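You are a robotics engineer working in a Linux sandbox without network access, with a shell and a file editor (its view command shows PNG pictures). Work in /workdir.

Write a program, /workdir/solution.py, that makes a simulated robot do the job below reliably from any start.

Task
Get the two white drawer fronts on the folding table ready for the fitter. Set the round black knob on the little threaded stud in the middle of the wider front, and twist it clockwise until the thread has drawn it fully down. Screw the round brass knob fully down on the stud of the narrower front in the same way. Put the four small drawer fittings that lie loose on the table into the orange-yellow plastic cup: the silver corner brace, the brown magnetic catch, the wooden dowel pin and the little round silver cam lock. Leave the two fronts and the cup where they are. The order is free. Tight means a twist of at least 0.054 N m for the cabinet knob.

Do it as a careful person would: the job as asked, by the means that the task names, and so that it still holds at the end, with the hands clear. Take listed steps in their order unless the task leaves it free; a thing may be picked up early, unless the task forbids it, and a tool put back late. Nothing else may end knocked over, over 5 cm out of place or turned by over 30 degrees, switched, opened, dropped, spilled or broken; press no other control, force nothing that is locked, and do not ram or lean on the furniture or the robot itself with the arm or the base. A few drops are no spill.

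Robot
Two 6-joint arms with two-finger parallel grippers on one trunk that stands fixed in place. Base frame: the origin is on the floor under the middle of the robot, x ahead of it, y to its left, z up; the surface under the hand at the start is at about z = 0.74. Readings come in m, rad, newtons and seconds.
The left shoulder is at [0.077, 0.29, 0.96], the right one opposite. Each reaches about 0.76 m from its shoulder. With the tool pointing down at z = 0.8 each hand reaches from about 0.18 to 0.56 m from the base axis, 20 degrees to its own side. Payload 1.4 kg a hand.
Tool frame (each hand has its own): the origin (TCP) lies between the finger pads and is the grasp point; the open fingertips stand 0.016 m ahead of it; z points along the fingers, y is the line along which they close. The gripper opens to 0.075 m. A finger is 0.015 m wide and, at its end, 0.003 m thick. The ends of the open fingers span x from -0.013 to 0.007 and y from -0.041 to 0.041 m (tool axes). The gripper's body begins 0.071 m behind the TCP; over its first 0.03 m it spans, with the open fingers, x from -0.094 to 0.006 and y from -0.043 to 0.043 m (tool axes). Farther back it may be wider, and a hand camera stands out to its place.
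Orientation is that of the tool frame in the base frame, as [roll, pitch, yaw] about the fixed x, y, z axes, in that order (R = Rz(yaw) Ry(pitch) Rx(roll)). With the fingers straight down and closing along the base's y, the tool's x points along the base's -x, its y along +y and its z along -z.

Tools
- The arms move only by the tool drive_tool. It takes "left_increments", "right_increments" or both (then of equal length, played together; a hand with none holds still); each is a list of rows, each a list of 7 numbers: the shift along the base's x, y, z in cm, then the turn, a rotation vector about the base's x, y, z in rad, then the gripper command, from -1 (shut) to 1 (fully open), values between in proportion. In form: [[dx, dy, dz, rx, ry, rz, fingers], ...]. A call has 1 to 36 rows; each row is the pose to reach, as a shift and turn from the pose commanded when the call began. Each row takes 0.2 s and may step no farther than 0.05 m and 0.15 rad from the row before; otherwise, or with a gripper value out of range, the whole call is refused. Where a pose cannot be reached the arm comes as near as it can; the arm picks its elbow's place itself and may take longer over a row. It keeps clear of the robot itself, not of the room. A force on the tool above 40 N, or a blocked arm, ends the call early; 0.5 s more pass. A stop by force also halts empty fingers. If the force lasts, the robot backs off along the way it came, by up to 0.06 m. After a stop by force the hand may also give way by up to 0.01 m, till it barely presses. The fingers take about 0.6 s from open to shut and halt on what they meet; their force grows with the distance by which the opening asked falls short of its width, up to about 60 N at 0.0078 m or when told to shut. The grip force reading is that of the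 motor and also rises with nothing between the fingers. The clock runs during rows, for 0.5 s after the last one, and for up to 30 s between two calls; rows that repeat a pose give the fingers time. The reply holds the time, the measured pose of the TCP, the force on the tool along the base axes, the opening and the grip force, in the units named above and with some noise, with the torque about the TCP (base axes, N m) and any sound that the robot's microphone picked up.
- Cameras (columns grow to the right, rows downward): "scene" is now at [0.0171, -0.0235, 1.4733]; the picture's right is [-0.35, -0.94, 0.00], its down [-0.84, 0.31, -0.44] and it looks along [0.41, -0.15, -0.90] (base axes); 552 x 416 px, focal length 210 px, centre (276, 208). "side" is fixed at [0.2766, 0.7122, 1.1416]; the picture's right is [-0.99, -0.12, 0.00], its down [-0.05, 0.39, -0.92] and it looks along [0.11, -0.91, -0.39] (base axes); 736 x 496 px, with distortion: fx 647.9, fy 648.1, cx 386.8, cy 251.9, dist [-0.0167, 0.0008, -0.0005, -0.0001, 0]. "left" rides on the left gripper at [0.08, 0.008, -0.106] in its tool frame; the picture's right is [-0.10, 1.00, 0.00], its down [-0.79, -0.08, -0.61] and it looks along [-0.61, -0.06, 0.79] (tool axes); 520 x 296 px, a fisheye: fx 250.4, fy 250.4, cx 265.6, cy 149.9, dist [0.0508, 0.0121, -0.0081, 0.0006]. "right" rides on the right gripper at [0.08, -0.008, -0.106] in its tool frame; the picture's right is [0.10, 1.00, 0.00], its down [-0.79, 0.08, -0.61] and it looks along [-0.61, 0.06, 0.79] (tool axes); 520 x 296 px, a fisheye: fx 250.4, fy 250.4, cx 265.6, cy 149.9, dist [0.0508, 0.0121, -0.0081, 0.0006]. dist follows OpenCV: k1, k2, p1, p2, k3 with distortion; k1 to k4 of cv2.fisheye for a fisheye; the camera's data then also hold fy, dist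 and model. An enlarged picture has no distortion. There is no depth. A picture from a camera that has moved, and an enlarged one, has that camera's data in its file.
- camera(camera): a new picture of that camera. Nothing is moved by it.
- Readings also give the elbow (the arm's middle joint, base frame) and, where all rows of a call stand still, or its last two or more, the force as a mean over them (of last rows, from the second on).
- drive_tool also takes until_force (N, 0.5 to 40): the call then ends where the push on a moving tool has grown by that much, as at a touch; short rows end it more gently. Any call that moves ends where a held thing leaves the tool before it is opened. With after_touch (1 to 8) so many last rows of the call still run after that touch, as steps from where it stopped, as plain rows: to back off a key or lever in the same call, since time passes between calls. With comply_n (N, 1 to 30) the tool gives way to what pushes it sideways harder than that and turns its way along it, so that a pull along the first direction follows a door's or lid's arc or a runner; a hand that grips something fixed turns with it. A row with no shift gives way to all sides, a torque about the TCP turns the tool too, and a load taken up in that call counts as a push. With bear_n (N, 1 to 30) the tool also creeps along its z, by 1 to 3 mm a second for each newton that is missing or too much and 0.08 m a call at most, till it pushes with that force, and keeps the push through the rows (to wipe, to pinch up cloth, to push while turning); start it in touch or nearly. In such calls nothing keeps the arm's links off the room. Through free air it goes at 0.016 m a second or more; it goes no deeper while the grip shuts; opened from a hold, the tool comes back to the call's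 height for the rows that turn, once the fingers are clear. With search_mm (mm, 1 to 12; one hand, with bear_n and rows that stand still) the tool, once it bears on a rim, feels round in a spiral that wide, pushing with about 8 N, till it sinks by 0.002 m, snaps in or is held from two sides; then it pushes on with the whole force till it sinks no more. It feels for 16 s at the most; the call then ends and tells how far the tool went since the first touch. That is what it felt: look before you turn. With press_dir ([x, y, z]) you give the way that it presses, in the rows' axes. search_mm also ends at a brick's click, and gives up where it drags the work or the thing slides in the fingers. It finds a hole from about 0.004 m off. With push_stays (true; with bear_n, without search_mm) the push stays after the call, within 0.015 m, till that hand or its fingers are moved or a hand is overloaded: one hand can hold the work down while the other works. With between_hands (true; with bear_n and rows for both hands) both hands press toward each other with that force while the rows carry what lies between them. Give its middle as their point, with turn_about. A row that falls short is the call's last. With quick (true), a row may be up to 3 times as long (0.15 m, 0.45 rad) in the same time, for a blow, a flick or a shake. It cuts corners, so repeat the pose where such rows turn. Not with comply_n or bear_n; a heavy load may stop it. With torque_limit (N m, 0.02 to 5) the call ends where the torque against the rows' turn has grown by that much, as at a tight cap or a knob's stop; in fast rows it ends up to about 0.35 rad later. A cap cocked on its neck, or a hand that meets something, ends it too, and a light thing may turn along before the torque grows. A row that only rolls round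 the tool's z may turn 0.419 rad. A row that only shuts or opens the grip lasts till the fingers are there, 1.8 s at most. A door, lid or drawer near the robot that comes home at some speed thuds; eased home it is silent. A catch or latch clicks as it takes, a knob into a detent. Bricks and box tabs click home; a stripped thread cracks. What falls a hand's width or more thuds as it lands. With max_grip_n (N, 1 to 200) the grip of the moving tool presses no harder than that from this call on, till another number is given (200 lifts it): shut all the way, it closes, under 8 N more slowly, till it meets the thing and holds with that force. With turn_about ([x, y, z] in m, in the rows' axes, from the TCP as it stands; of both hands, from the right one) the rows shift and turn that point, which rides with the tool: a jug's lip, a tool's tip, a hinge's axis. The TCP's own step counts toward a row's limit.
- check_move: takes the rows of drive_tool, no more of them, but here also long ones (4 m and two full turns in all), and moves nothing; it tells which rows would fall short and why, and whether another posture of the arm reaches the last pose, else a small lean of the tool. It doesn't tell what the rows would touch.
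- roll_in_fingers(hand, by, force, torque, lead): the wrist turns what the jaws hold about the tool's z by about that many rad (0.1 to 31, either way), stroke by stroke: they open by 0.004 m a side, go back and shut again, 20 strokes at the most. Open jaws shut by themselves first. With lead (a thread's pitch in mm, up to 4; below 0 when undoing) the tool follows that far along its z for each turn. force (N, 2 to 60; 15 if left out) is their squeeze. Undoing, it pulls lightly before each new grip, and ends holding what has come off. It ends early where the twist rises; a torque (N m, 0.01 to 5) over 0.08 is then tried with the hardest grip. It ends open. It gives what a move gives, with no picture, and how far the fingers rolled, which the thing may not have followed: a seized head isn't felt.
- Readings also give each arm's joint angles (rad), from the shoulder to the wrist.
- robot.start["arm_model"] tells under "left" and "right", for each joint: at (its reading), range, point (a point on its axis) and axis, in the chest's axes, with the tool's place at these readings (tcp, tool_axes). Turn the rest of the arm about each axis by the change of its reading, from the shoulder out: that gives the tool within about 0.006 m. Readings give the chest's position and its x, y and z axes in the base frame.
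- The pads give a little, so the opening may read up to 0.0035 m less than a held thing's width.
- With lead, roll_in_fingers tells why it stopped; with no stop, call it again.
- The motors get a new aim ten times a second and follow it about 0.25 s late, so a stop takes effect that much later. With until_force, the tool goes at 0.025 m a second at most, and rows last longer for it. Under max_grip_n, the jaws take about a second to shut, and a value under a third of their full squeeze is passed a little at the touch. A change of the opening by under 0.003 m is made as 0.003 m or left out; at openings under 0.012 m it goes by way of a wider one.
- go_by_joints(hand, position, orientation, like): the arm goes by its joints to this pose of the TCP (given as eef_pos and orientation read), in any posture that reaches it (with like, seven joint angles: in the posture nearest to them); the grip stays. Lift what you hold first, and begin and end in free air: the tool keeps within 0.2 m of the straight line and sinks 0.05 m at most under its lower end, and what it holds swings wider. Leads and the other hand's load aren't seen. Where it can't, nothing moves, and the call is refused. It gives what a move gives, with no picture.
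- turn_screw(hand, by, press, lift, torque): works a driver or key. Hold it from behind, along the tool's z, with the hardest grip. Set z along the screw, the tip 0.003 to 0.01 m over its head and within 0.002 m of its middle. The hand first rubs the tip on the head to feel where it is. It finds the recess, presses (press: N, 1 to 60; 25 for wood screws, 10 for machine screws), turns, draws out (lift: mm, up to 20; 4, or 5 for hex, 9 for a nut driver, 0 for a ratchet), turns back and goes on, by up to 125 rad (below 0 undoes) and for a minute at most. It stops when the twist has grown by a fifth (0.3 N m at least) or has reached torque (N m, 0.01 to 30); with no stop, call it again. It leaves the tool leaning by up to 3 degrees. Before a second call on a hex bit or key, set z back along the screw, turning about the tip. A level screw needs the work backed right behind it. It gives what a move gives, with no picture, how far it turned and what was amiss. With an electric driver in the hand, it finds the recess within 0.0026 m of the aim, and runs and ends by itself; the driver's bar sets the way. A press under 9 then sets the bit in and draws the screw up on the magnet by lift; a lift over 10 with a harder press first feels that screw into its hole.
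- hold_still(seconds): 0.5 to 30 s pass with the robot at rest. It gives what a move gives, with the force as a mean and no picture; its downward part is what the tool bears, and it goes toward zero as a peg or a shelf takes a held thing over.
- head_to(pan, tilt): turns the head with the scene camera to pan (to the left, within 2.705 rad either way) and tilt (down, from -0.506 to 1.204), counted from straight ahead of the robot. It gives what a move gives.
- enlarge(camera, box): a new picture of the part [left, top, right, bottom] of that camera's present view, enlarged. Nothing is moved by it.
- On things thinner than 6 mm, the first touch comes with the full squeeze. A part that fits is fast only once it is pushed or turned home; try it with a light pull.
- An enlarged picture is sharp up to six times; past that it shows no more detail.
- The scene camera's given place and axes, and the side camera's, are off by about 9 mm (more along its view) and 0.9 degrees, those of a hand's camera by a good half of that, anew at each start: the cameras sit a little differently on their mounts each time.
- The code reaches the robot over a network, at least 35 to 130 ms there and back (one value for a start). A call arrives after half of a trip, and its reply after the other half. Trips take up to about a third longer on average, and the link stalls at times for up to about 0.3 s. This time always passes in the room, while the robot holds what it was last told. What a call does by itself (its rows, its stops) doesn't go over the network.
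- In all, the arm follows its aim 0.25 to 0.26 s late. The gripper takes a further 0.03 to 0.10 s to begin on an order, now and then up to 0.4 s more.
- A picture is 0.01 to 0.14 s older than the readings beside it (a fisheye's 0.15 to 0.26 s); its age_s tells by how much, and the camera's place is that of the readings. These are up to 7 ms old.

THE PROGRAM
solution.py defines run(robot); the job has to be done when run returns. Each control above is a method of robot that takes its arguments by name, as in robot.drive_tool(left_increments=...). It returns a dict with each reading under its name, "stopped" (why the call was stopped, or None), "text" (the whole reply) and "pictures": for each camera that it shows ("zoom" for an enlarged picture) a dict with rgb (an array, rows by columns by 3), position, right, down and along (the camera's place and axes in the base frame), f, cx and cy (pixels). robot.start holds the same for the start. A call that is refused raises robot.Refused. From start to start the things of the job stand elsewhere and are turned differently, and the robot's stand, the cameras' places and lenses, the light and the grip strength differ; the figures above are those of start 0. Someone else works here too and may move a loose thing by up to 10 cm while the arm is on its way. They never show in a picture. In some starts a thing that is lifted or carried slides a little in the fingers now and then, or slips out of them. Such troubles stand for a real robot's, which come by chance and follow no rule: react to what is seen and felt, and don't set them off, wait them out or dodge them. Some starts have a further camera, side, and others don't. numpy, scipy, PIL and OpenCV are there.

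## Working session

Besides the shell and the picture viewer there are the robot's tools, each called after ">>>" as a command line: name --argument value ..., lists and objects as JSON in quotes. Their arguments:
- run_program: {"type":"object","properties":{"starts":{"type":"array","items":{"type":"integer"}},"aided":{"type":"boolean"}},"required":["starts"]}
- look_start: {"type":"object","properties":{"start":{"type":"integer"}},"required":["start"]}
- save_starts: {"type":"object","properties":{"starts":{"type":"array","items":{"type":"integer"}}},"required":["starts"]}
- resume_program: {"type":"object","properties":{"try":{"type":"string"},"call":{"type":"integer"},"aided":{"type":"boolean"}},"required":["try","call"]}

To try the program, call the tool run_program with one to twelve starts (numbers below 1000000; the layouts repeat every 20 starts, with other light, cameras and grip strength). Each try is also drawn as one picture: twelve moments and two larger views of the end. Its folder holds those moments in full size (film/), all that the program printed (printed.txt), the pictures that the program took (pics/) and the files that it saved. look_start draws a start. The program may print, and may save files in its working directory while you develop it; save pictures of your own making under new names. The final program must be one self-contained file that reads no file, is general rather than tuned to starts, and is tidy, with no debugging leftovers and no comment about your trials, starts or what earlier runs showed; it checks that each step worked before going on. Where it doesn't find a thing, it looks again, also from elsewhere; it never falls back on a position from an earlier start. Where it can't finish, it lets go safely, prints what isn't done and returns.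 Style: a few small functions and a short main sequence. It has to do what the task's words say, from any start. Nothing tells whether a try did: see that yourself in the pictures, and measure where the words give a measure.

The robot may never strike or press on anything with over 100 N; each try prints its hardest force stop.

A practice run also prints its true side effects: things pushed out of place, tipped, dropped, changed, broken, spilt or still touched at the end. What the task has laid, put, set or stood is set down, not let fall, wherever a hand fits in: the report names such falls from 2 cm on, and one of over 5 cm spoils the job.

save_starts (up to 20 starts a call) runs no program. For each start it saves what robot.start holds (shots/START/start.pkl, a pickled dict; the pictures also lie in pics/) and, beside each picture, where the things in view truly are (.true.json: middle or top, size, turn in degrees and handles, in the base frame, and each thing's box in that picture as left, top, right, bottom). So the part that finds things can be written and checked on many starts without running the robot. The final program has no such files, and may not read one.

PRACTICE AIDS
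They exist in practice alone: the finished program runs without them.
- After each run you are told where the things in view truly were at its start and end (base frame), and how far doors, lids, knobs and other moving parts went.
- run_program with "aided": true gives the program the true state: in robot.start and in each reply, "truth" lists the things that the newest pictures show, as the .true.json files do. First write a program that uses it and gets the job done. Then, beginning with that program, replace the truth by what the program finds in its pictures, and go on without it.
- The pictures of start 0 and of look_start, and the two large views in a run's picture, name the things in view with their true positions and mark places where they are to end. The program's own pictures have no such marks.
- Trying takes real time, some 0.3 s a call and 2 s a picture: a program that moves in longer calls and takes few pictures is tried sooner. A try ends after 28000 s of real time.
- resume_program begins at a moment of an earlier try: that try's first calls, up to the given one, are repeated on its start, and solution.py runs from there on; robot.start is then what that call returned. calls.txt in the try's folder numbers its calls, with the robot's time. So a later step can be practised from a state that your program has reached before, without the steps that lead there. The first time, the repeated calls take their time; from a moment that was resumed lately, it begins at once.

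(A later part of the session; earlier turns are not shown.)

```bash
cd /workdir; ls; cat mk.sh; wc -l src/*; cat src/b_arm.py
```

```text
__pycache__
base.py
fit1.py
fit2.py
fit3.py
kin.py
ld.py
mk.sh
mont.py
pics
runs
shots
solution.py
src
src_old1
start0
t_cup.py
t_cup2.py
t_det.py
t_dim.py
t_dim2.py
t_knob.py
t_plan.py
t_v.py
tab.py
#!/bin/bash
# mk.sh [final | extra.py]
cd /workdir/src
if [ "$1" = final ]; then cat a_core.py b_arm.py c_see.py d_plan.py e_job.py | grep -v '#dev$' > ../solution.py
else cat a_core.py b_arm.py c_see.py d_plan.py dev_log.py e_job.py $1 > ../solution.py; fi
python3 -m py_compile ../solution.py && wc -l ../solution.py
  200 src/a_core.py
  230 src/b_arm.py
  233 src/c_see.py
  115 src/d_plan.py
   33 src/dev_data.py
   32 src/dev_knob.py
   25 src/dev_knob2.py
   34 src/dev_log.py
  387 src/e_job.py
 1289 total
# ---------------------------------------------------------------- an arm

HOME_ANGLES = np.array([0.3, 0.7, 0.0, 1.5, 0.8, 1.57, 0.0])
STICK = np.array([0.0025, 0.01, 0.0, 0.0048, 0.003, 0.005, 0.005])     # each joint's lag under its friction
# The errors of the readings: joint offsets, shift and turn of the foot, turn of the camera.
DOUBT = np.diag(np.repeat([0.025, 0.04, 0.02, 0.006, 0.005], [4, 3, 3, 3, 3]) ** 2)
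CRUISE = TABLE + 0.125
HOVER = 0.08                               # height above a grasp from which the hand camera looks
CUP_ENTRY = 0.07
LONGEST_SPAN = 0.508
KNOB_GRIP = 0.03                           # the TCP above the foot of a held knob
KNOB_OPENING = 0.052
RELEASE_ROOM = 0.01
GRIP_FORCE = 25
PRESS = 0.004                              # lowering the aim by this presses with about 2 N
FINE_TURN = 0.045
MOST_TORQUE = 0.45
LOOSE = (0.015, 0.1)                       # the play (m, rad) of a front that may have been pushed
STUD_HEIGHT = 0.008
LEAD = 0.004 / (2 * np.pi)                 # the thread draws the knob down by this for each radian


def eased(steps):
    """Shares of a way that is so many full steps long, begun and ended gently."""
    speeds = np.array([0.5, *np.ones(int(steps)), 0.55, 0.3, 0.12] if steps > 0.3 else [0.6, 0.4, 0])
    return np.cumsum(speeds) / speeds.sum()


class Arm:
    """One arm. Poses are true ones: the readings plus the errors learnt from the hand camera."""

    def __init__(self, robot, side):
        self.robot, self.side, self.reading = robot, side, robot.start
        self.model = {key: np.array(value, float) for key, value in robot.start["arm_model"][side].items()}
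        self.model["axis"] /= np.maximum(norm(self.model["axis"]), 0.5)[:, None]
        self.model["tool_axes"] = turn(turn_vector(self.model["tool_axes"].T))
        self.chest = np.array(robot.start["chest position"])
        self.foot = self.chest + self.model["point"][0]
        self.opening = FULL_OPENING
        self.load = None                   # the grasp with which it has taken something
        self.knows_mount = self.calibrated = False
        self.lead = np.zeros(7)            # how far each joint's aim lies ahead of it
        self.mount = np.zeros(3)           # shift of the camera on the hand (tool frame)
        self.errors, self.doubt = np.zeros(len(DOUBT)), DOUBT

    def read(self, name):
        return np.array(self.reading[f"{self.side}_{name}"], float)

    def kinematics(self, angles):
        """Tool position, tool axes and Jacobian at these joint angles."""
        axes, origin, hinges, pivots = np.eye(3), self.chest, [], []
        for hinge, pivot, change in zip(self.model["axis"], self.model["point"], angles - self.model["at"]):
            hinges.append(axes @ hinge)
            pivots.append(axes @ pivot + origin)
            axes = axes @ turn(hinge * change)
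            origin = pivots[-1] - axes @ pivot
        tcp = axes @ self.model["tcp"] + origin
        return tcp, axes @ self.model["tool_axes"], np.hstack([np.cross(hinges, tcp - pivots), hinges]).T

    def error_map(self, tcp, axes, jacobian, point, camera=False):
        """How the errors shift and turn a point of the hand."""
        joints = np.vstack([jacobian[:3] + np.cross(jacobian[3:].T, point - tcp).T, jacobian[3:]])
        on_mount = twist_about(tcp + axes @ TIP, point) @ axes
        return np.hstack([joints, np.eye(6, 3), twist_about(self.foot, point), camera * on_mount])

    def errors_at(self, point, camera=False):
        return self.error_map(*self.kinematics(self.read("joint angles")), point, camera)

    def pose(self):
        tcp = self.read("eef_pos")
        twist = self.errors_at(tcp) @ self.errors
        return tcp + twist[:3], turn(twist[3:]) @ Rotation.from_euler("xyz", self.read("orientation")).as_matrix()

    def angles_for(self, tcp, axes, start=None, spare=0.0):
        """Joint angles that reach a pose, with this share of room to spare; None if there are none."""
        room = np.array([0.05, 0.05, 0.0, 0.36, 0.02, 0.05, 0.03]) + spare * np.array([1, 1, 0, 2, 1, 1, 1]) / 10
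        low, high = self.model["range"][:, 0] + room, self.model["range"][:, 1] - room
        angles, weights = HOME_ANGLES if start is None else start, np.repeat([1.0, 0.2], 3)
        for _ in range(16):
            at, now, jacobian = self.kinematics(angles)
            twist = self.error_map(at, now, jacobian, at) @ self.errors
            miss = np.append(tcp - at - twist[:3], turn_vector(turn(-twist[3:]) @ axes @ now.T)) * weights
            if norm(miss) < 1e-4:
                return angles
            jacobian = jacobian * weights[:, None]
            step = jacobian.T @ np.linalg.solve(jacobian @ jacobian.T + 2e-5 * np.eye(6), miss)
            angles = np.clip(angles + np.clip(step, -0.6, 0.6), low, high)
        return None

    def span(self, tcp, axes):
        """From the shoulder to the wrist's first joint, for a hand that leans in the arm's plane."""
        wrist = tcp + axes @ [-0.044, 0, -0.2405] - self.foot
        lean = np.arccos(min(-axes[2, 2], 1))
        return np.hypot(norm(wrist[..., :2]) - 0.02 - 0.04 * np.cos(lean), wrist[..., 2] - 0.041 - 0.04 * np.sin(lean))

    def path_through(self, poses):
        path = [self.read("joint angles")]
        for tcp, axes in poses:
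            path.append(self.angles_for(tcp, axes, path[-1]))
            if path[-1] is None:
                raise Trouble("out of reach")
        return path[1:]

    def drive(self, twists, **options):
        """Play shifts and turns, counted from the present aim. Gives why the call was stopped, or None."""
        grip = 2 * self.opening / FULL_OPENING - 1
        rows = [[*map(float, twist * np.repeat([100, 1], 3)), float(grip)] for twist in twists]
        self.reading = self.robot.drive_tool(**{f"{self.side}_increments": rows}, **options)
        if self.reading["stopped"]:
            self.lead = np.zeros(7)
        return self.reading["stopped"]

    def follow(self, path, **options):
        """Go through joint angles, aiming each joint ahead by what its friction holds it back."""
        for piece in np.array_split(np.array(path), (len(path) - 1) // 36 + 1):
            last = self.read("joint angles")
            tcp, axes, _ = self.kinematics(last + self.lead)
            twists = []
            for angles in piece:
                self.lead = np.clip(self.lead + np.clip(4 * (angles - last), -STICK, STICK), -STICK, STICK)
                at, now, _ = self.kinematics(angles + self.lead)
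                twists.append(np.append(at - tcp, turn_vector(now @ axes.T)))
                last = angles
            if self.drive(twists, **options):
                break
        return self.reading["stopped"]

    def move(self, tcp, axes=None, stride=0.025):
        """Go straight to a pose."""
        at, now = self.pose()
        turning = np.zeros(3) if axes is None else turn_vector(axes @ now.T)
        bend = abs(self.path_through([(tcp, turn(turning) @ now)])[0] - self.read("joint angles")).max()
        shares = eased(max(norm(tcp - at) / stride, norm(turning) / 0.1, bend / 0.1))
        if self.follow(self.path_through([(at + s * (tcp - at), turn(s * turning) @ now) for s in shares])):
            raise Trouble(self.reading["stopped"])

    def bear(self, depth):
        """Lower the aim, so that the soft arm presses on what it touches; below 0 it eases or pulls."""
        self.drive([np.append(-share * depth * UP, [0, 0, 0]) for share in (0.5, 1, 1)])

    def travel(self, tcp, axes):
        """Go by the joints to a pose in free air."""
        start, goal = self.read("joint angles"), self.angles_for(tcp, axes)
        if goal is None:
            raise Trouble("out of reach")
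        speed = np.max([abs(self.kinematics(angles)[2] @ (goal - start)).reshape(2, 3) for angles in (start, goal)], 0)
        if self.follow(start + np.outer(eased((norm(speed) / [0.033, 0.11]).max()), goal - start)):
            raise Trouble(self.reading["stopped"])

    def settle(self, tcp, axes, within=0.0005):
        """Reach a pose exactly, each joint arriving the way it turns when the hand sinks."""
        self.move(tcp, axes)
        goal = self.path_through([(tcp, axes)])[0]
        rising = np.linalg.pinv(self.kinematics(goal)[2])[:, 2]
        back = np.where(rising < -0.15, -1, 1) * (STICK + 0.006) * (STICK > 0)
        for _ in range(4):
            self.follow([goal + share * back for share in (0.6, 1, 1, 0.6, 0.3, 0.1, 0, 0)])
            at, now = self.pose()
            if norm(at - tcp) < within and norm(turn_vector(now @ axes.T)) < 15 * within:
                break

    def grip(self, opening, **options):
        self.opening = opening
        self.drive([np.zeros(6)] * 3, **options)
        return float(self.read("width"))

    def look(self, box=WIDE_BOX):
        """A picture from the hand camera, with its true pose and the hand masked out."""
        self.reading = self.robot.hold_still(seconds=0.5)
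        view = View(self.robot.enlarge(camera=self.side, box=box)["pictures"]["zoom"])
        tcp, axes = self.pose()
        view.meta = dict(side=self.side, q=self.read('joint angles'), errors=self.errors, mount=self.mount, raw=(view.place, view.axes), pose=(tcp, axes), w=self.read('width'), F=self.read('force'), n=self.robot.n)  #dev
        view.nudge(self.errors_at(view.place, camera=True) @ self.errors + np.append(axes @ self.mount, [0, 0, 0]))
        half = self.read("width") / 2
        finger = np.array([[x, half + y, z] for xs, ys, z in (((0.009, -0.014), (-0.002, 0.006), 0.018),
                                                              ((0.012, -0.1), (-0.004, 0.033), -0.06))
                           for x in xs for y in ys])
        body = np.array([[x, y, z] for x in (0.015, -0.1) for y in (-0.08, 0.08) for z in (-0.06, -0.12)])
        for solid in (finger, finger * [1, -1, 1], body):
            cv2.fillConvexPoly(view.free, cv2.convexHull(view.pixels(tcp + solid @ axes.T).astype(np.int32)), 0)
        return view

    def learn_mount(self):
        """Find the camera's place on the hand from the open fingertips, seen against a front."""
        view = self.look(NEAR_BOX)
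        tcp, axes = self.pose()
        tips = tcp + (TIP + np.outer([-1, 1], [0, self.read("width") / 2 + 0.0014, 0])) @ axes.T
        seen = fingertip_pixels(view, view.pixels(tips))
        fit = least_squares(lambda shift: (view.pixels(tips - shift) - seen).ravel(), np.zeros(3), x_scale=0.001)
        if norm(fit.x) > 0.02 or abs(fit.fun).max() > 5:
            raise Trouble("the fingertips are not where they should be")
        self.mount, self.knows_mount = self.mount + axes.T @ fit.x, True

    def learn_errors(self, front, front_play=(0.001, 0.004), reach=36):
        """Look at a front and update the errors by it (a Kalman step). Gives the front as seen."""
        view = self.look()
        keep('calib', view, self.robot, q=self.read('joint angles'), front=(front.name, front.place, front.yaw))  #dev
        twist, noise, (front,) = fit_fronts(view, [front], (0.03, 0.08), front_play, reach)
        effect = self.errors_at(view.place, camera=True)
        play = 0.003 ** 2 * effect[:, :7] @ effect[:, :7].T + np.diag(np.repeat([0.0004, 0.002], 3) ** 2)
        gain = self.doubt @ effect.T @ np.linalg.inv(effect @ self.doubt @ effect.T + noise + play)
        self.errors = self.errors + gain @ twist
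        self.doubt = self.doubt - gain @ effect @ self.doubt
        rest = twist - effect @ gain @ twist
        log('   learn', mm(twist[:3]), dg(twist[3:]), 'rest', mm(rest[:3]), dg(rest[3:]))  #dev
        return Thing(front.name, view.place + (front.place - view.place - rest[:3]) @ turn(rest[3:]),
                     front.yaw - rest[5])

    def bearing(self, point):
        return np.arctan2(point[1] - self.foot[1], point[0] - self.foot[0])

    def facing(self, point, swing=0.0, lean=0.0):
        """Tool axes at a point: the fingers lean away from the shoulder and are swung about themselves."""
        return turn(self.bearing(point) * UP) @ turn([0, -lean, 0]) @ turn(swing * UP) @ DOWN

    def rise(self):
        """Lift the hand above everything on the table."""
        tcp, axes = self.pose()
        if tcp[2] < CRUISE - 0.01:
            above = [at_height(tcp + share * (self.foot - tcp), CRUISE) for share in (0, 0.03, 0.06, 0.1)]
            self.move(next((p for p in above if self.angles_for(p, axes, spare=0.3) is not None), above[-1]), axes)

    def park(self):
        """Go up and aside, out of the head camera's view of the table."""
        rest = at_height(self.foot + [0.19, 0.17 * np.sign(self.foot[1]), 0], TABLE + 0.23)
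        if norm(self.pose()[0] - rest) > 0.03:
            self.rise()
            self.travel(rest, DOWN)
```

```bash
cd /workdir; cat src/e_job.py
```

```text
# ---------------------------------------------------------------- the steps

def calibrate(arm, fronts):
    """Learn the arm's errors, and the first time the camera's mount, over the nearer front."""
    front = min(fronts, key=lambda front: norm(front.place - arm.foot))
    middle = at_height(front.place, FACE)
    short = middle + 0.14 * at_height(arm.foot - middle, 0)
    arm.errors, arm.doubt = np.zeros(len(DOUBT)), DOUBT
    arm.grip(FULL_OPENING)
    arm.travel(short + 0.16 * UP, arm.facing(middle, 0, 0.25))
    arm.learn_errors(front)
    if not arm.knows_mount:
        across = front.yaw + np.pi / 2 + np.pi * np.round((arm.bearing(middle) - front.yaw) / np.pi - 0.5)
        axes = turn(across * UP) @ DOWN
        arm.move(middle - axes @ [-0.04, 0, 0.055], axes)
        arm.learn_mount()
        log('mount', arm.side, mm(arm.mount))  #dev
        arm.doubt = DOUBT
    for height, swing, lean in ((0.11, 0.8, 0), (0.11, -0.8, 0), (0.16, 0, 0.45), (0.1, 0, 0)):
        arm.travel(short + height * UP, arm.facing(middle, swing, lean))
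        arm.learn_errors(front, reach=24)
    arm.calibrated = True


def touch_down(arm, tcp, axes, deepest):
    """Sink to a pose and on till the hand is held up. Gives how far above the pose that is."""
    for depth in np.arange(0.001, deepest, 0.003):
        arm.move(tcp - depth * UP, axes, stride=0.003)
        height = arm.pose()[0][2] - tcp[2]
        state(arm, f'  down {mm(depth)} {mm(height)}')  #dev
        if height + depth > 0.0017:
            arm.bear(0.002 - height - depth)
            return height
    raise Trouble("the hand has touched nothing")


def holds(grasp):
    return -0.005 < grasp.arm.read("width") - grasp.width < 0.004


def check_held(grasp):
    if not holds(grasp):
        raise Trouble("it is not in the fingers")


def close_on(grasp):
    grasp.arm.grip(0, max_grip_n=GRIP_FORCE)
    state(grasp.arm, '  gripped')  #dev
    check_held(grasp)
    grasp.arm.load = grasp


def let_go(arm, room):
    arm.load = None
    arm.grip(min(arm.read("width") + room, FULL_OPENING))


def pick_fitting(grasp, part):
    """Take a fitting. Gives its corners in the tool frame."""
    arm = grasp.arm
    held = (part.to_world(np.array(list(product((-0.5, 0.5), (-0.5, 0.5), (0, 1)))) * part.size)
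            - grasp.tcp) @ grasp.axes
    arm.grip(grasp.opening)
    for height, go in ((HOVER, arm.travel), (0.03, arm.move)):
        go(grasp.tcp + height * UP, grasp.axes)
        view = arm.look(LOOK_BOX)
        keep(part.name, view, arm.robot)  #dev
        seen = spot(view, part)
        grasp.tcp, part = grasp.tcp + seen.place - part.place, seen
    arm.settle(grasp.tcp + 0.014 * UP, grasp.axes, within=0.0015)
    height = touch_down(arm, grasp.tcp, grasp.axes, 0.014)
    if height > 0.01:
        raise Trouble("the fingertips do not get down beside it")
    sight = part.place + part.size * UP / 2 - view.place
    grasp.tcp = grasp.tcp + sight * height / sight[2]
    log('  touch', mm(height), 'lean', dg(np.arccos(-grasp.axes[2, 2])), 'off', mm(grasp.tcp - arm.pose()[0]))  #dev
    keep('touch', view, arm.robot, height=height, q=arm.read('joint angles'))  #dev
    if norm(grasp.tcp - arm.pose()[0]) > 0.0035:
        arm.move(grasp.tcp + 0.008 * UP, grasp.axes)
        touch_down(arm, grasp.tcp, grasp.axes, 0.008)
    close_on(grasp)
    arm.rise()
    check_held(grasp)
    return held


def put_in_cup(job, name):
    grasp = job.grasp_for(name, "cup")
    arm, cup = grasp.arm, job.things["cup"]
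    held = pick_fitting(grasp, job.things[name])
    release = plan_release(grasp, held, cup, job.fronts)
    arm.travel(at_height(release.tcp + 0.06 * unit(arm.foot - release.tcp), CRUISE), release.axes)
    view = arm.look()
    keep('cup', view, arm.robot)  #dev
    place, _ = fit_round(view, spot(view, cup, 0.04, 0.35), np.eye(3), (0.01, 0.01, 0.006, 0.01, 0.01))
    release = plan_release(grasp, held, Thing("cup", place), job.fronts)
    log('  release lean', dg(np.arccos(-release.axes[2, 2])), 'low', mm((release.tcp + held @ release.axes.T)[:, 2].min() - place[2]), 'cup', mm(place), mm(cup.place), 'room', mm(clearance(release.tcp + hand_points(grasp.width + RELEASE_ROOM) @ release.axes.T, [Thing('cup', place)])))  #dev
    for height in (CUP_ENTRY, 0.035, 0):
        check_held(grasp)
        arm.move(release.tcp + height * UP, release.axes, stride=0.012)
        state(arm, f'  in cup {mm(arm.pose()[0] - release.tcp)}')  #dev
        if arm.pose()[0][2] > release.tcp[2] + height + 0.02:
            raise Trouble("the hand does not get into the cup")
    check_held(grasp)
    arm.look(); tell(arm.robot, place, '  ')  #dev
    let_go(arm, RELEASE_ROOM)
    arm.move(release.tcp + CUP_ENTRY * UP, release.axes)
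    arm.rise()


def see_knob(arm, knob, reach=0.006):
    """The foot of a standing knob just under the hand."""
    view = arm.look(NEAR_BOX)
    keep(knob.name, view, arm.robot)  #dev
    return fit_round(view, spot(view, knob, reach), np.eye(3), (0.005, 0.005, 0.004, 0.008, 0.008))[0]


def pick_knob(grasp, knob):
    arm = grasp.arm
    arm.grip(grasp.opening)
    arm.travel(grasp.tcp + HOVER * UP, grasp.axes)
    knob = spot(arm.look(LOOK_BOX), knob)
    arm.move(knob.place + 0.05 * UP, grasp.axes)
    knob.place = see_knob(arm, knob)
    arm.settle(knob.place + KNOB_GRIP * UP, grasp.axes)
    grasp.tcp = see_knob(arm, knob) + KNOB_GRIP * UP
    if norm(grasp.tcp - arm.pose()[0]) > 0.001:
        arm.settle(grasp.tcp, grasp.axes)
    close_on(grasp)
    arm.move(grasp.tcp + HOVER * UP, grasp.axes)
    check_held(grasp)


def twist(arm, pivot, angle, lead=LEAD, step=0.08, **options):
    """Turn the hand about an upright axis, clockwise if the angle is above 0. Gives how far it has turned."""
    tcp, axes = arm.pose()
    angles = angle * np.append(np.linspace(0, 1, int(abs(angle) / step) + 2)[1:], 1)
    arm.follow(arm.path_through([(pivot + turn(-a * UP) @ (tcp - pivot) - a * lead * UP, turn(-a * UP) @ axes)
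                                 for a in angles]), **options)
    short = turn_vector(arm.pose()[1] @ axes.T @ turn(angle * UP))[2]
    return angle - (short if short > -1 else short + 2 * np.pi)


def aim_at_stud(grasp, name, front, swing):
    """Bring the held knob upright just over the stud. Gives the TCP and axes that stand it on the stud."""
    arm = grasp.arm
    stud = at_height(arm.learn_errors(front, LOOSE).place, FACE)
    axes = arm.facing(stud, swing)
    arm.settle(stud + 0.062 * UP, axes, within=0.001)
    view = arm.look(NEAR_BOX)
    keep('stud', view, arm.robot, pose=arm.pose())  #dev
    tell(arm.robot, stud, f'  stud {mm(stud)}')  #dev
    check_held(grasp)
    stud = spot(view, Thing("stud", stud), 0.004, 0.3).place
    tcp, now = arm.pose()
    knob = spot(view, Thing(name, tcp + now @ [0, 0, KNOB_GRIP]), 0.007, 0.3)
    foot, upright = fit_round(view, knob, now @ DOWN, (0.004, 0.002, 0.004, 0.015, 0.1))
    log('  in hand', mm((foot - tcp) @ now), dg((now.T @ upright)[:2, 2]), 'tcp', mm(tcp))  #dev
    righting = turn(np.cross(upright[:, 2], UP))
    tcp, axes = stud + STUD_HEIGHT * UP + righting @ (tcp - foot), righting @ now
    arm.settle(tcp + 0.005 * UP, axes, within=0.0004)
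    arm.look(NEAR_BOX); tell(arm.robot, stud, '  over')  #dev
    return stud, tcp, axes


def thread_holds(arm):
    """Try the pressed knob with a light pull."""
    before = arm.pose()[0][2]
    arm.bear(-PRESS - 0.009)
    log('  pull', mm(arm.pose()[0][2] - before)); state(arm, '  pulled')  #dev
    if arm.pose()[0][2] - before > 0.0045:
        return False
    arm.bear(0.009)
    return True


def set_on_stud(job, grasp, name, swings):
    """Stand the held knob on its stud and turn it till the thread holds."""
    arm, front = grasp.arm, job.things[FRONT_OF[name]]
    above, first = at_height(front.place, FACE + 0.075), swings[0] - 0.1
    for _ in range(4):
        arm.travel(above, arm.facing(above, first))
        stud, tcp, axes = aim_at_stud(grasp, name, front, first)
        touch_down(arm, tcp, axes, 0.006)
        check_held(grasp)
        arm.bear(PRESS)
        arm.load, job.to_turn[name] = None, STUD_HEIGHT / LEAD
        arm.look(NEAR_BOX); tell(arm.robot, stud, '  pressed'); state(arm, '  pressed')  #dev
        job.to_turn[name] -= twist(arm, stud, first - swings[1] - 0.1)
        arm.look(NEAR_BOX); tell(arm.robot, stud, '  turned'); state(arm, '  turned')  #dev
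        if thread_holds(arm):
            return
        arm.load = grasp
        del job.to_turn[name]
        arm.move(at_height(arm.pose()[0], above[2]))
        check_held(grasp)
    raise Trouble("the thread does not take")


def grip_again(arm, name, front, swing):
    """Take the knob on its stud with the hand swung back. Gives the front, the knob's foot and the gap under it."""
    tcp, axes = arm.pose()
    back = arm.facing(tcp).T @ axes
    twist(arm, tcp, np.arctan2(-back[1, 0], back[0, 0]) - swing, lead=0, step=0.12)
    front = arm.learn_errors(front, LOOSE)
    foot = see_knob(arm, Thing(name, at_height(front.place, FACE + STUD_HEIGHT / 2)), 0.008)
    gap = foot[2] - front.place[2] - front.size[2]
    tell(arm.robot, foot, f'  gap {mm(gap)} foot {mm(foot)} front {mm(front.place)} {dg(front.yaw)}')  #dev
    if norm((foot - front.place)[:2]) > 0.006:
        raise Trouble("the knob is not on its stud")
    grasp = Grasp(arm, foot + KNOB_GRIP * UP, arm.facing(foot, swing), SIZES[name][1], KNOB_OPENING)
    arm.settle(grasp.tcp, grasp.axes, within=0.0007)
    arm.grip(0, max_grip_n=GRIP_FORCE)
    check_held(grasp)
    return Thing(front.name, at_height(front.place, TABLE), front.yaw), foot, gap


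def tighten(arm, front, foot, room):
    """Turn in small steps till the front begins to turn along: that takes about three times the twist asked.

    Gives whether it did, and how far the hand has turned."""
    before, turned = arm.learn_errors(front, LOOSE).yaw, 0.0
    for _ in range(int(room / FINE_TURN)):
        turned += twist(arm, foot, FINE_TURN)
        along = before - arm.learn_errors(front, LOOSE).yaw
        tell(arm.robot, foot, f'    fine {turned:.2f} along {dg(along)} T {arm.read("wrist_torque")} F {arm.read("force")}')  #dev
        if along > 0.022 or arm.read("wrist_torque")[2] > MOST_TORQUE:
            return True, turned
    return False, turned


def run_down(job, arm, name, swings):
    """Turn the knob on its stud, stroke by stroke, till it is seated and tight."""
    front, stroke = job.things[FRONT_OF[name]], swings[0] - swings[1] - 0.05
    for _ in range(int(18 / stroke) + 2):
        arm.grip(KNOB_OPENING)
        front, foot, gap = grip_again(arm, name, front, swings[0])
        to_turn = np.clip(job.to_turn[name], gap / LEAD - 1.5, gap / LEAD + 1.5)
        log('  to turn', job.to_turn[name], to_turn)  #dev
        arm.bear(PRESS)
        turned = twist(arm, foot, min(stroke, to_turn - 0.15), torque_limit=0.05) if to_turn > 0.25 else 0
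        state(arm, f'  stroke {turned:.2f}')  #dev
        tight = False
        if turned < stroke - 0.1 and to_turn - turned < 1.5:
            tight, more = tighten(arm, front, foot, min(stroke - turned, 1.0))
            turned += more
        job.to_turn[name] = to_turn - turned
        arm.bear(-PRESS)
        if tight:
            arm.grip(KNOB_OPENING)
            front = arm.learn_errors(front, LOOSE)
            gap = see_knob(arm, Thing(name, at_height(front.place, FACE)))[2] - front.place[2] - front.size[2]
            tell(arm.robot, foot, f'  final gap {mm(gap)}')  #dev
            if gap < 0.0018:
                return
    raise Trouble("the knob does not get tight")


def screw_on(job, name):
    stud = at_height(job.things[FRONT_OF[name]].place, FACE)
    if name in job.to_turn:
        arm = job.ready(min(job.arms, key=lambda arm: norm(stud - arm.foot)))
        swings = swing_range(arm, stud)
        arm.grip(KNOB_OPENING)
        for height, go in ((0.1, arm.travel), (0.055, arm.move)):
            go(stud + height * UP, arm.facing(stud, swings[0]))
    else:
        grasp = job.grasp_for(name, FRONT_OF[name])
        arm, swings = grasp.arm, swing_range(grasp.arm, stud)
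        log('  swings', swings)  #dev
        pick_knob(grasp, job.things[name])
        set_on_stud(job, grasp, name, swings)
    run_down(job, arm, name, swings)
    arm.rise()


def withdraw(arm):
    """Put back what the hand still holds, open it and take it out of the way."""
    grasp = arm.load
    with suppress(Trouble, arm.robot.Refused):
        if grasp and holds(grasp):
            arm.rise()
            arm.travel(grasp.tcp + HOVER * UP, grasp.axes)
            arm.move(grasp.tcp + 0.025 * UP, grasp.axes)
            touch_down(arm, grasp.tcp, grasp.axes, 0.01)
    with suppress(Trouble, arm.robot.Refused):
        let_go(arm, 0.016)
        arm.park()
    arm.calibrated = False


class Job:
    """What is known of the table, and what is left to do."""

    def __init__(self, robot):
        self.robot, self.arms = robot, [Arm(robot, "left"), Arm(robot, "right")]
        self.to_do = [*FITTINGS, *FRONT_OF]
        self.things, self.fronts = {}, []
        self.decoys = {}                   # for each name, what only looks a little like it
        self.to_turn = {}                  # for each knob on its stud, how far it should still turn

    def ready(self, arm):
        """Get the other arm out of the way, and this one calibrated."""
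        for other in self.arms:
            if other is not arm:
                other.park()
        if not arm.calibrated:
            calibrate(arm, self.fronts)
        return arm

    def grasp_for(self, name, goal):
        grasp = plan_grasp(self.arms, self.things[name], self.things[goal].place, self.things)
        log('  grasp', grasp.arm.side, mm(grasp.tcp), 'z', dg(grasp.axes[:2, 2]), 'y', dg(grasp.axes[:, 1]), mm(grasp.opening))  #dev
        self.ready(grasp.arm)
        return grasp

    def search(self, views, name, spots):
        """Add a loose thing to the known ones, if these views show it."""
        found = [(score, resting(best_view(views, thing.place), thing, self.fronts))
                 for score, thing in candidates(views, name, spots, 0.05, 8)]
        found = [(score, thing) for score, thing in found if not any(map(thing.overlaps, self.things.values()))]
        decoys = self.decoys.setdefault(name, [thing for _, thing in found if not thing.overlaps(found[0][1])])
        log('  found', name, [(round(s, 2), *mm(t.place).round().tolist(), dg(t.yaw).item(), any(map(t.overlaps, decoys))) for s, t in found[:3]])  #dev
        for score, thing in found:
            if score > (0.5 if name in (*self.to_do, "cup") else 0.62) and not any(map(thing.overlaps, decoys)):
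                self.things[name] = thing
                return

    def survey(self, pan):
        """Find what is on the table, with the head camera and for what that misses with a hand's."""
        for arm in self.arms:
            arm.park()
        self.fronts, tiles, middle = head_views(self.robot, pan)
        self.things = {front.name: front for front in self.fronts}
        self.things.update({name: Thing(name, at_height(self.things[FRONT_OF[name]].place, FACE))
                            for name in self.to_turn})
        for name in ("cup", *FRONT_OF, *FITTINGS):
            if name not in self.things:
                self.search(tiles, name, grid(middle, 0.09, (7, 9)))
        if "cup" not in self.things:
            raise Trouble("the cup is not in sight")
        self.to_do += [name for name in FITTINGS if name in self.things and name not in self.to_do]

    def look_closer(self):
        """Look for what is missing from above each front and from both sides of the cup."""
        for arm, thing in product(self.arms, (self.things["cup"], *self.fronts)):
            missing = [name for name in self.to_do if name not in self.things]
            towards = unit(at_height(thing.place - arm.foot, 0))
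            distance = norm((thing.place - arm.foot)[:2])
            if missing and (thing.name == "cup" or distance < 0.5):
                self.ready(arm).travel(at_height(arm.foot + min(distance, 0.52) * towards, TABLE + 0.17),
                                       arm.facing(thing.place, 0, max(distance - 0.3, 0) * 1.7))
                view = arm.look()
                keep('closer', view, arm.robot)  #dev
                for name in missing:
                    self.search([view], name, grid(thing.place, 0.09, (5, 5)))


def run(robot):
    robot = Spy(robot); t0 = time.time()  #dev
    job = Job(robot)
    for pan in (0, 0, 0.15, -0.15, 0, 0.25, -0.25, 0)[:3]:
        name = "survey"
        try:
            job.survey(pan)
            if not job.to_do:
                break
            if not set(job.to_do) & set(job.things):
                job.look_closer()
            for name in [name for name in job.to_do if name in job.things]:
                log('==', name, robot.n, round(time.time() - t0), max(a.reading['time'] for a in job.arms))  #dev
                job.to_do.remove(name)
                job.to_do.append(name)
                (put_in_cup if name in FITTINGS else screw_on)(job, name)
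                job.to_do.remove(name)
                del job.things[name]
        except (Trouble, robot.Refused) as trouble:
            print(f"{name}: {trouble}")
            log('TROUBLE', name, trouble, robot.n)  #dev
            for arm in job.arms:
                withdraw(arm)
        finally:  #dev
            dump(robot)  #dev
    for arm in job.arms:
        withdraw(arm)
    print(f"Not done: {', '.join(job.to_do)}." if job.to_do else "Done.")
    log('END', job.to_do, round(time.time() - t0))  #dev
```

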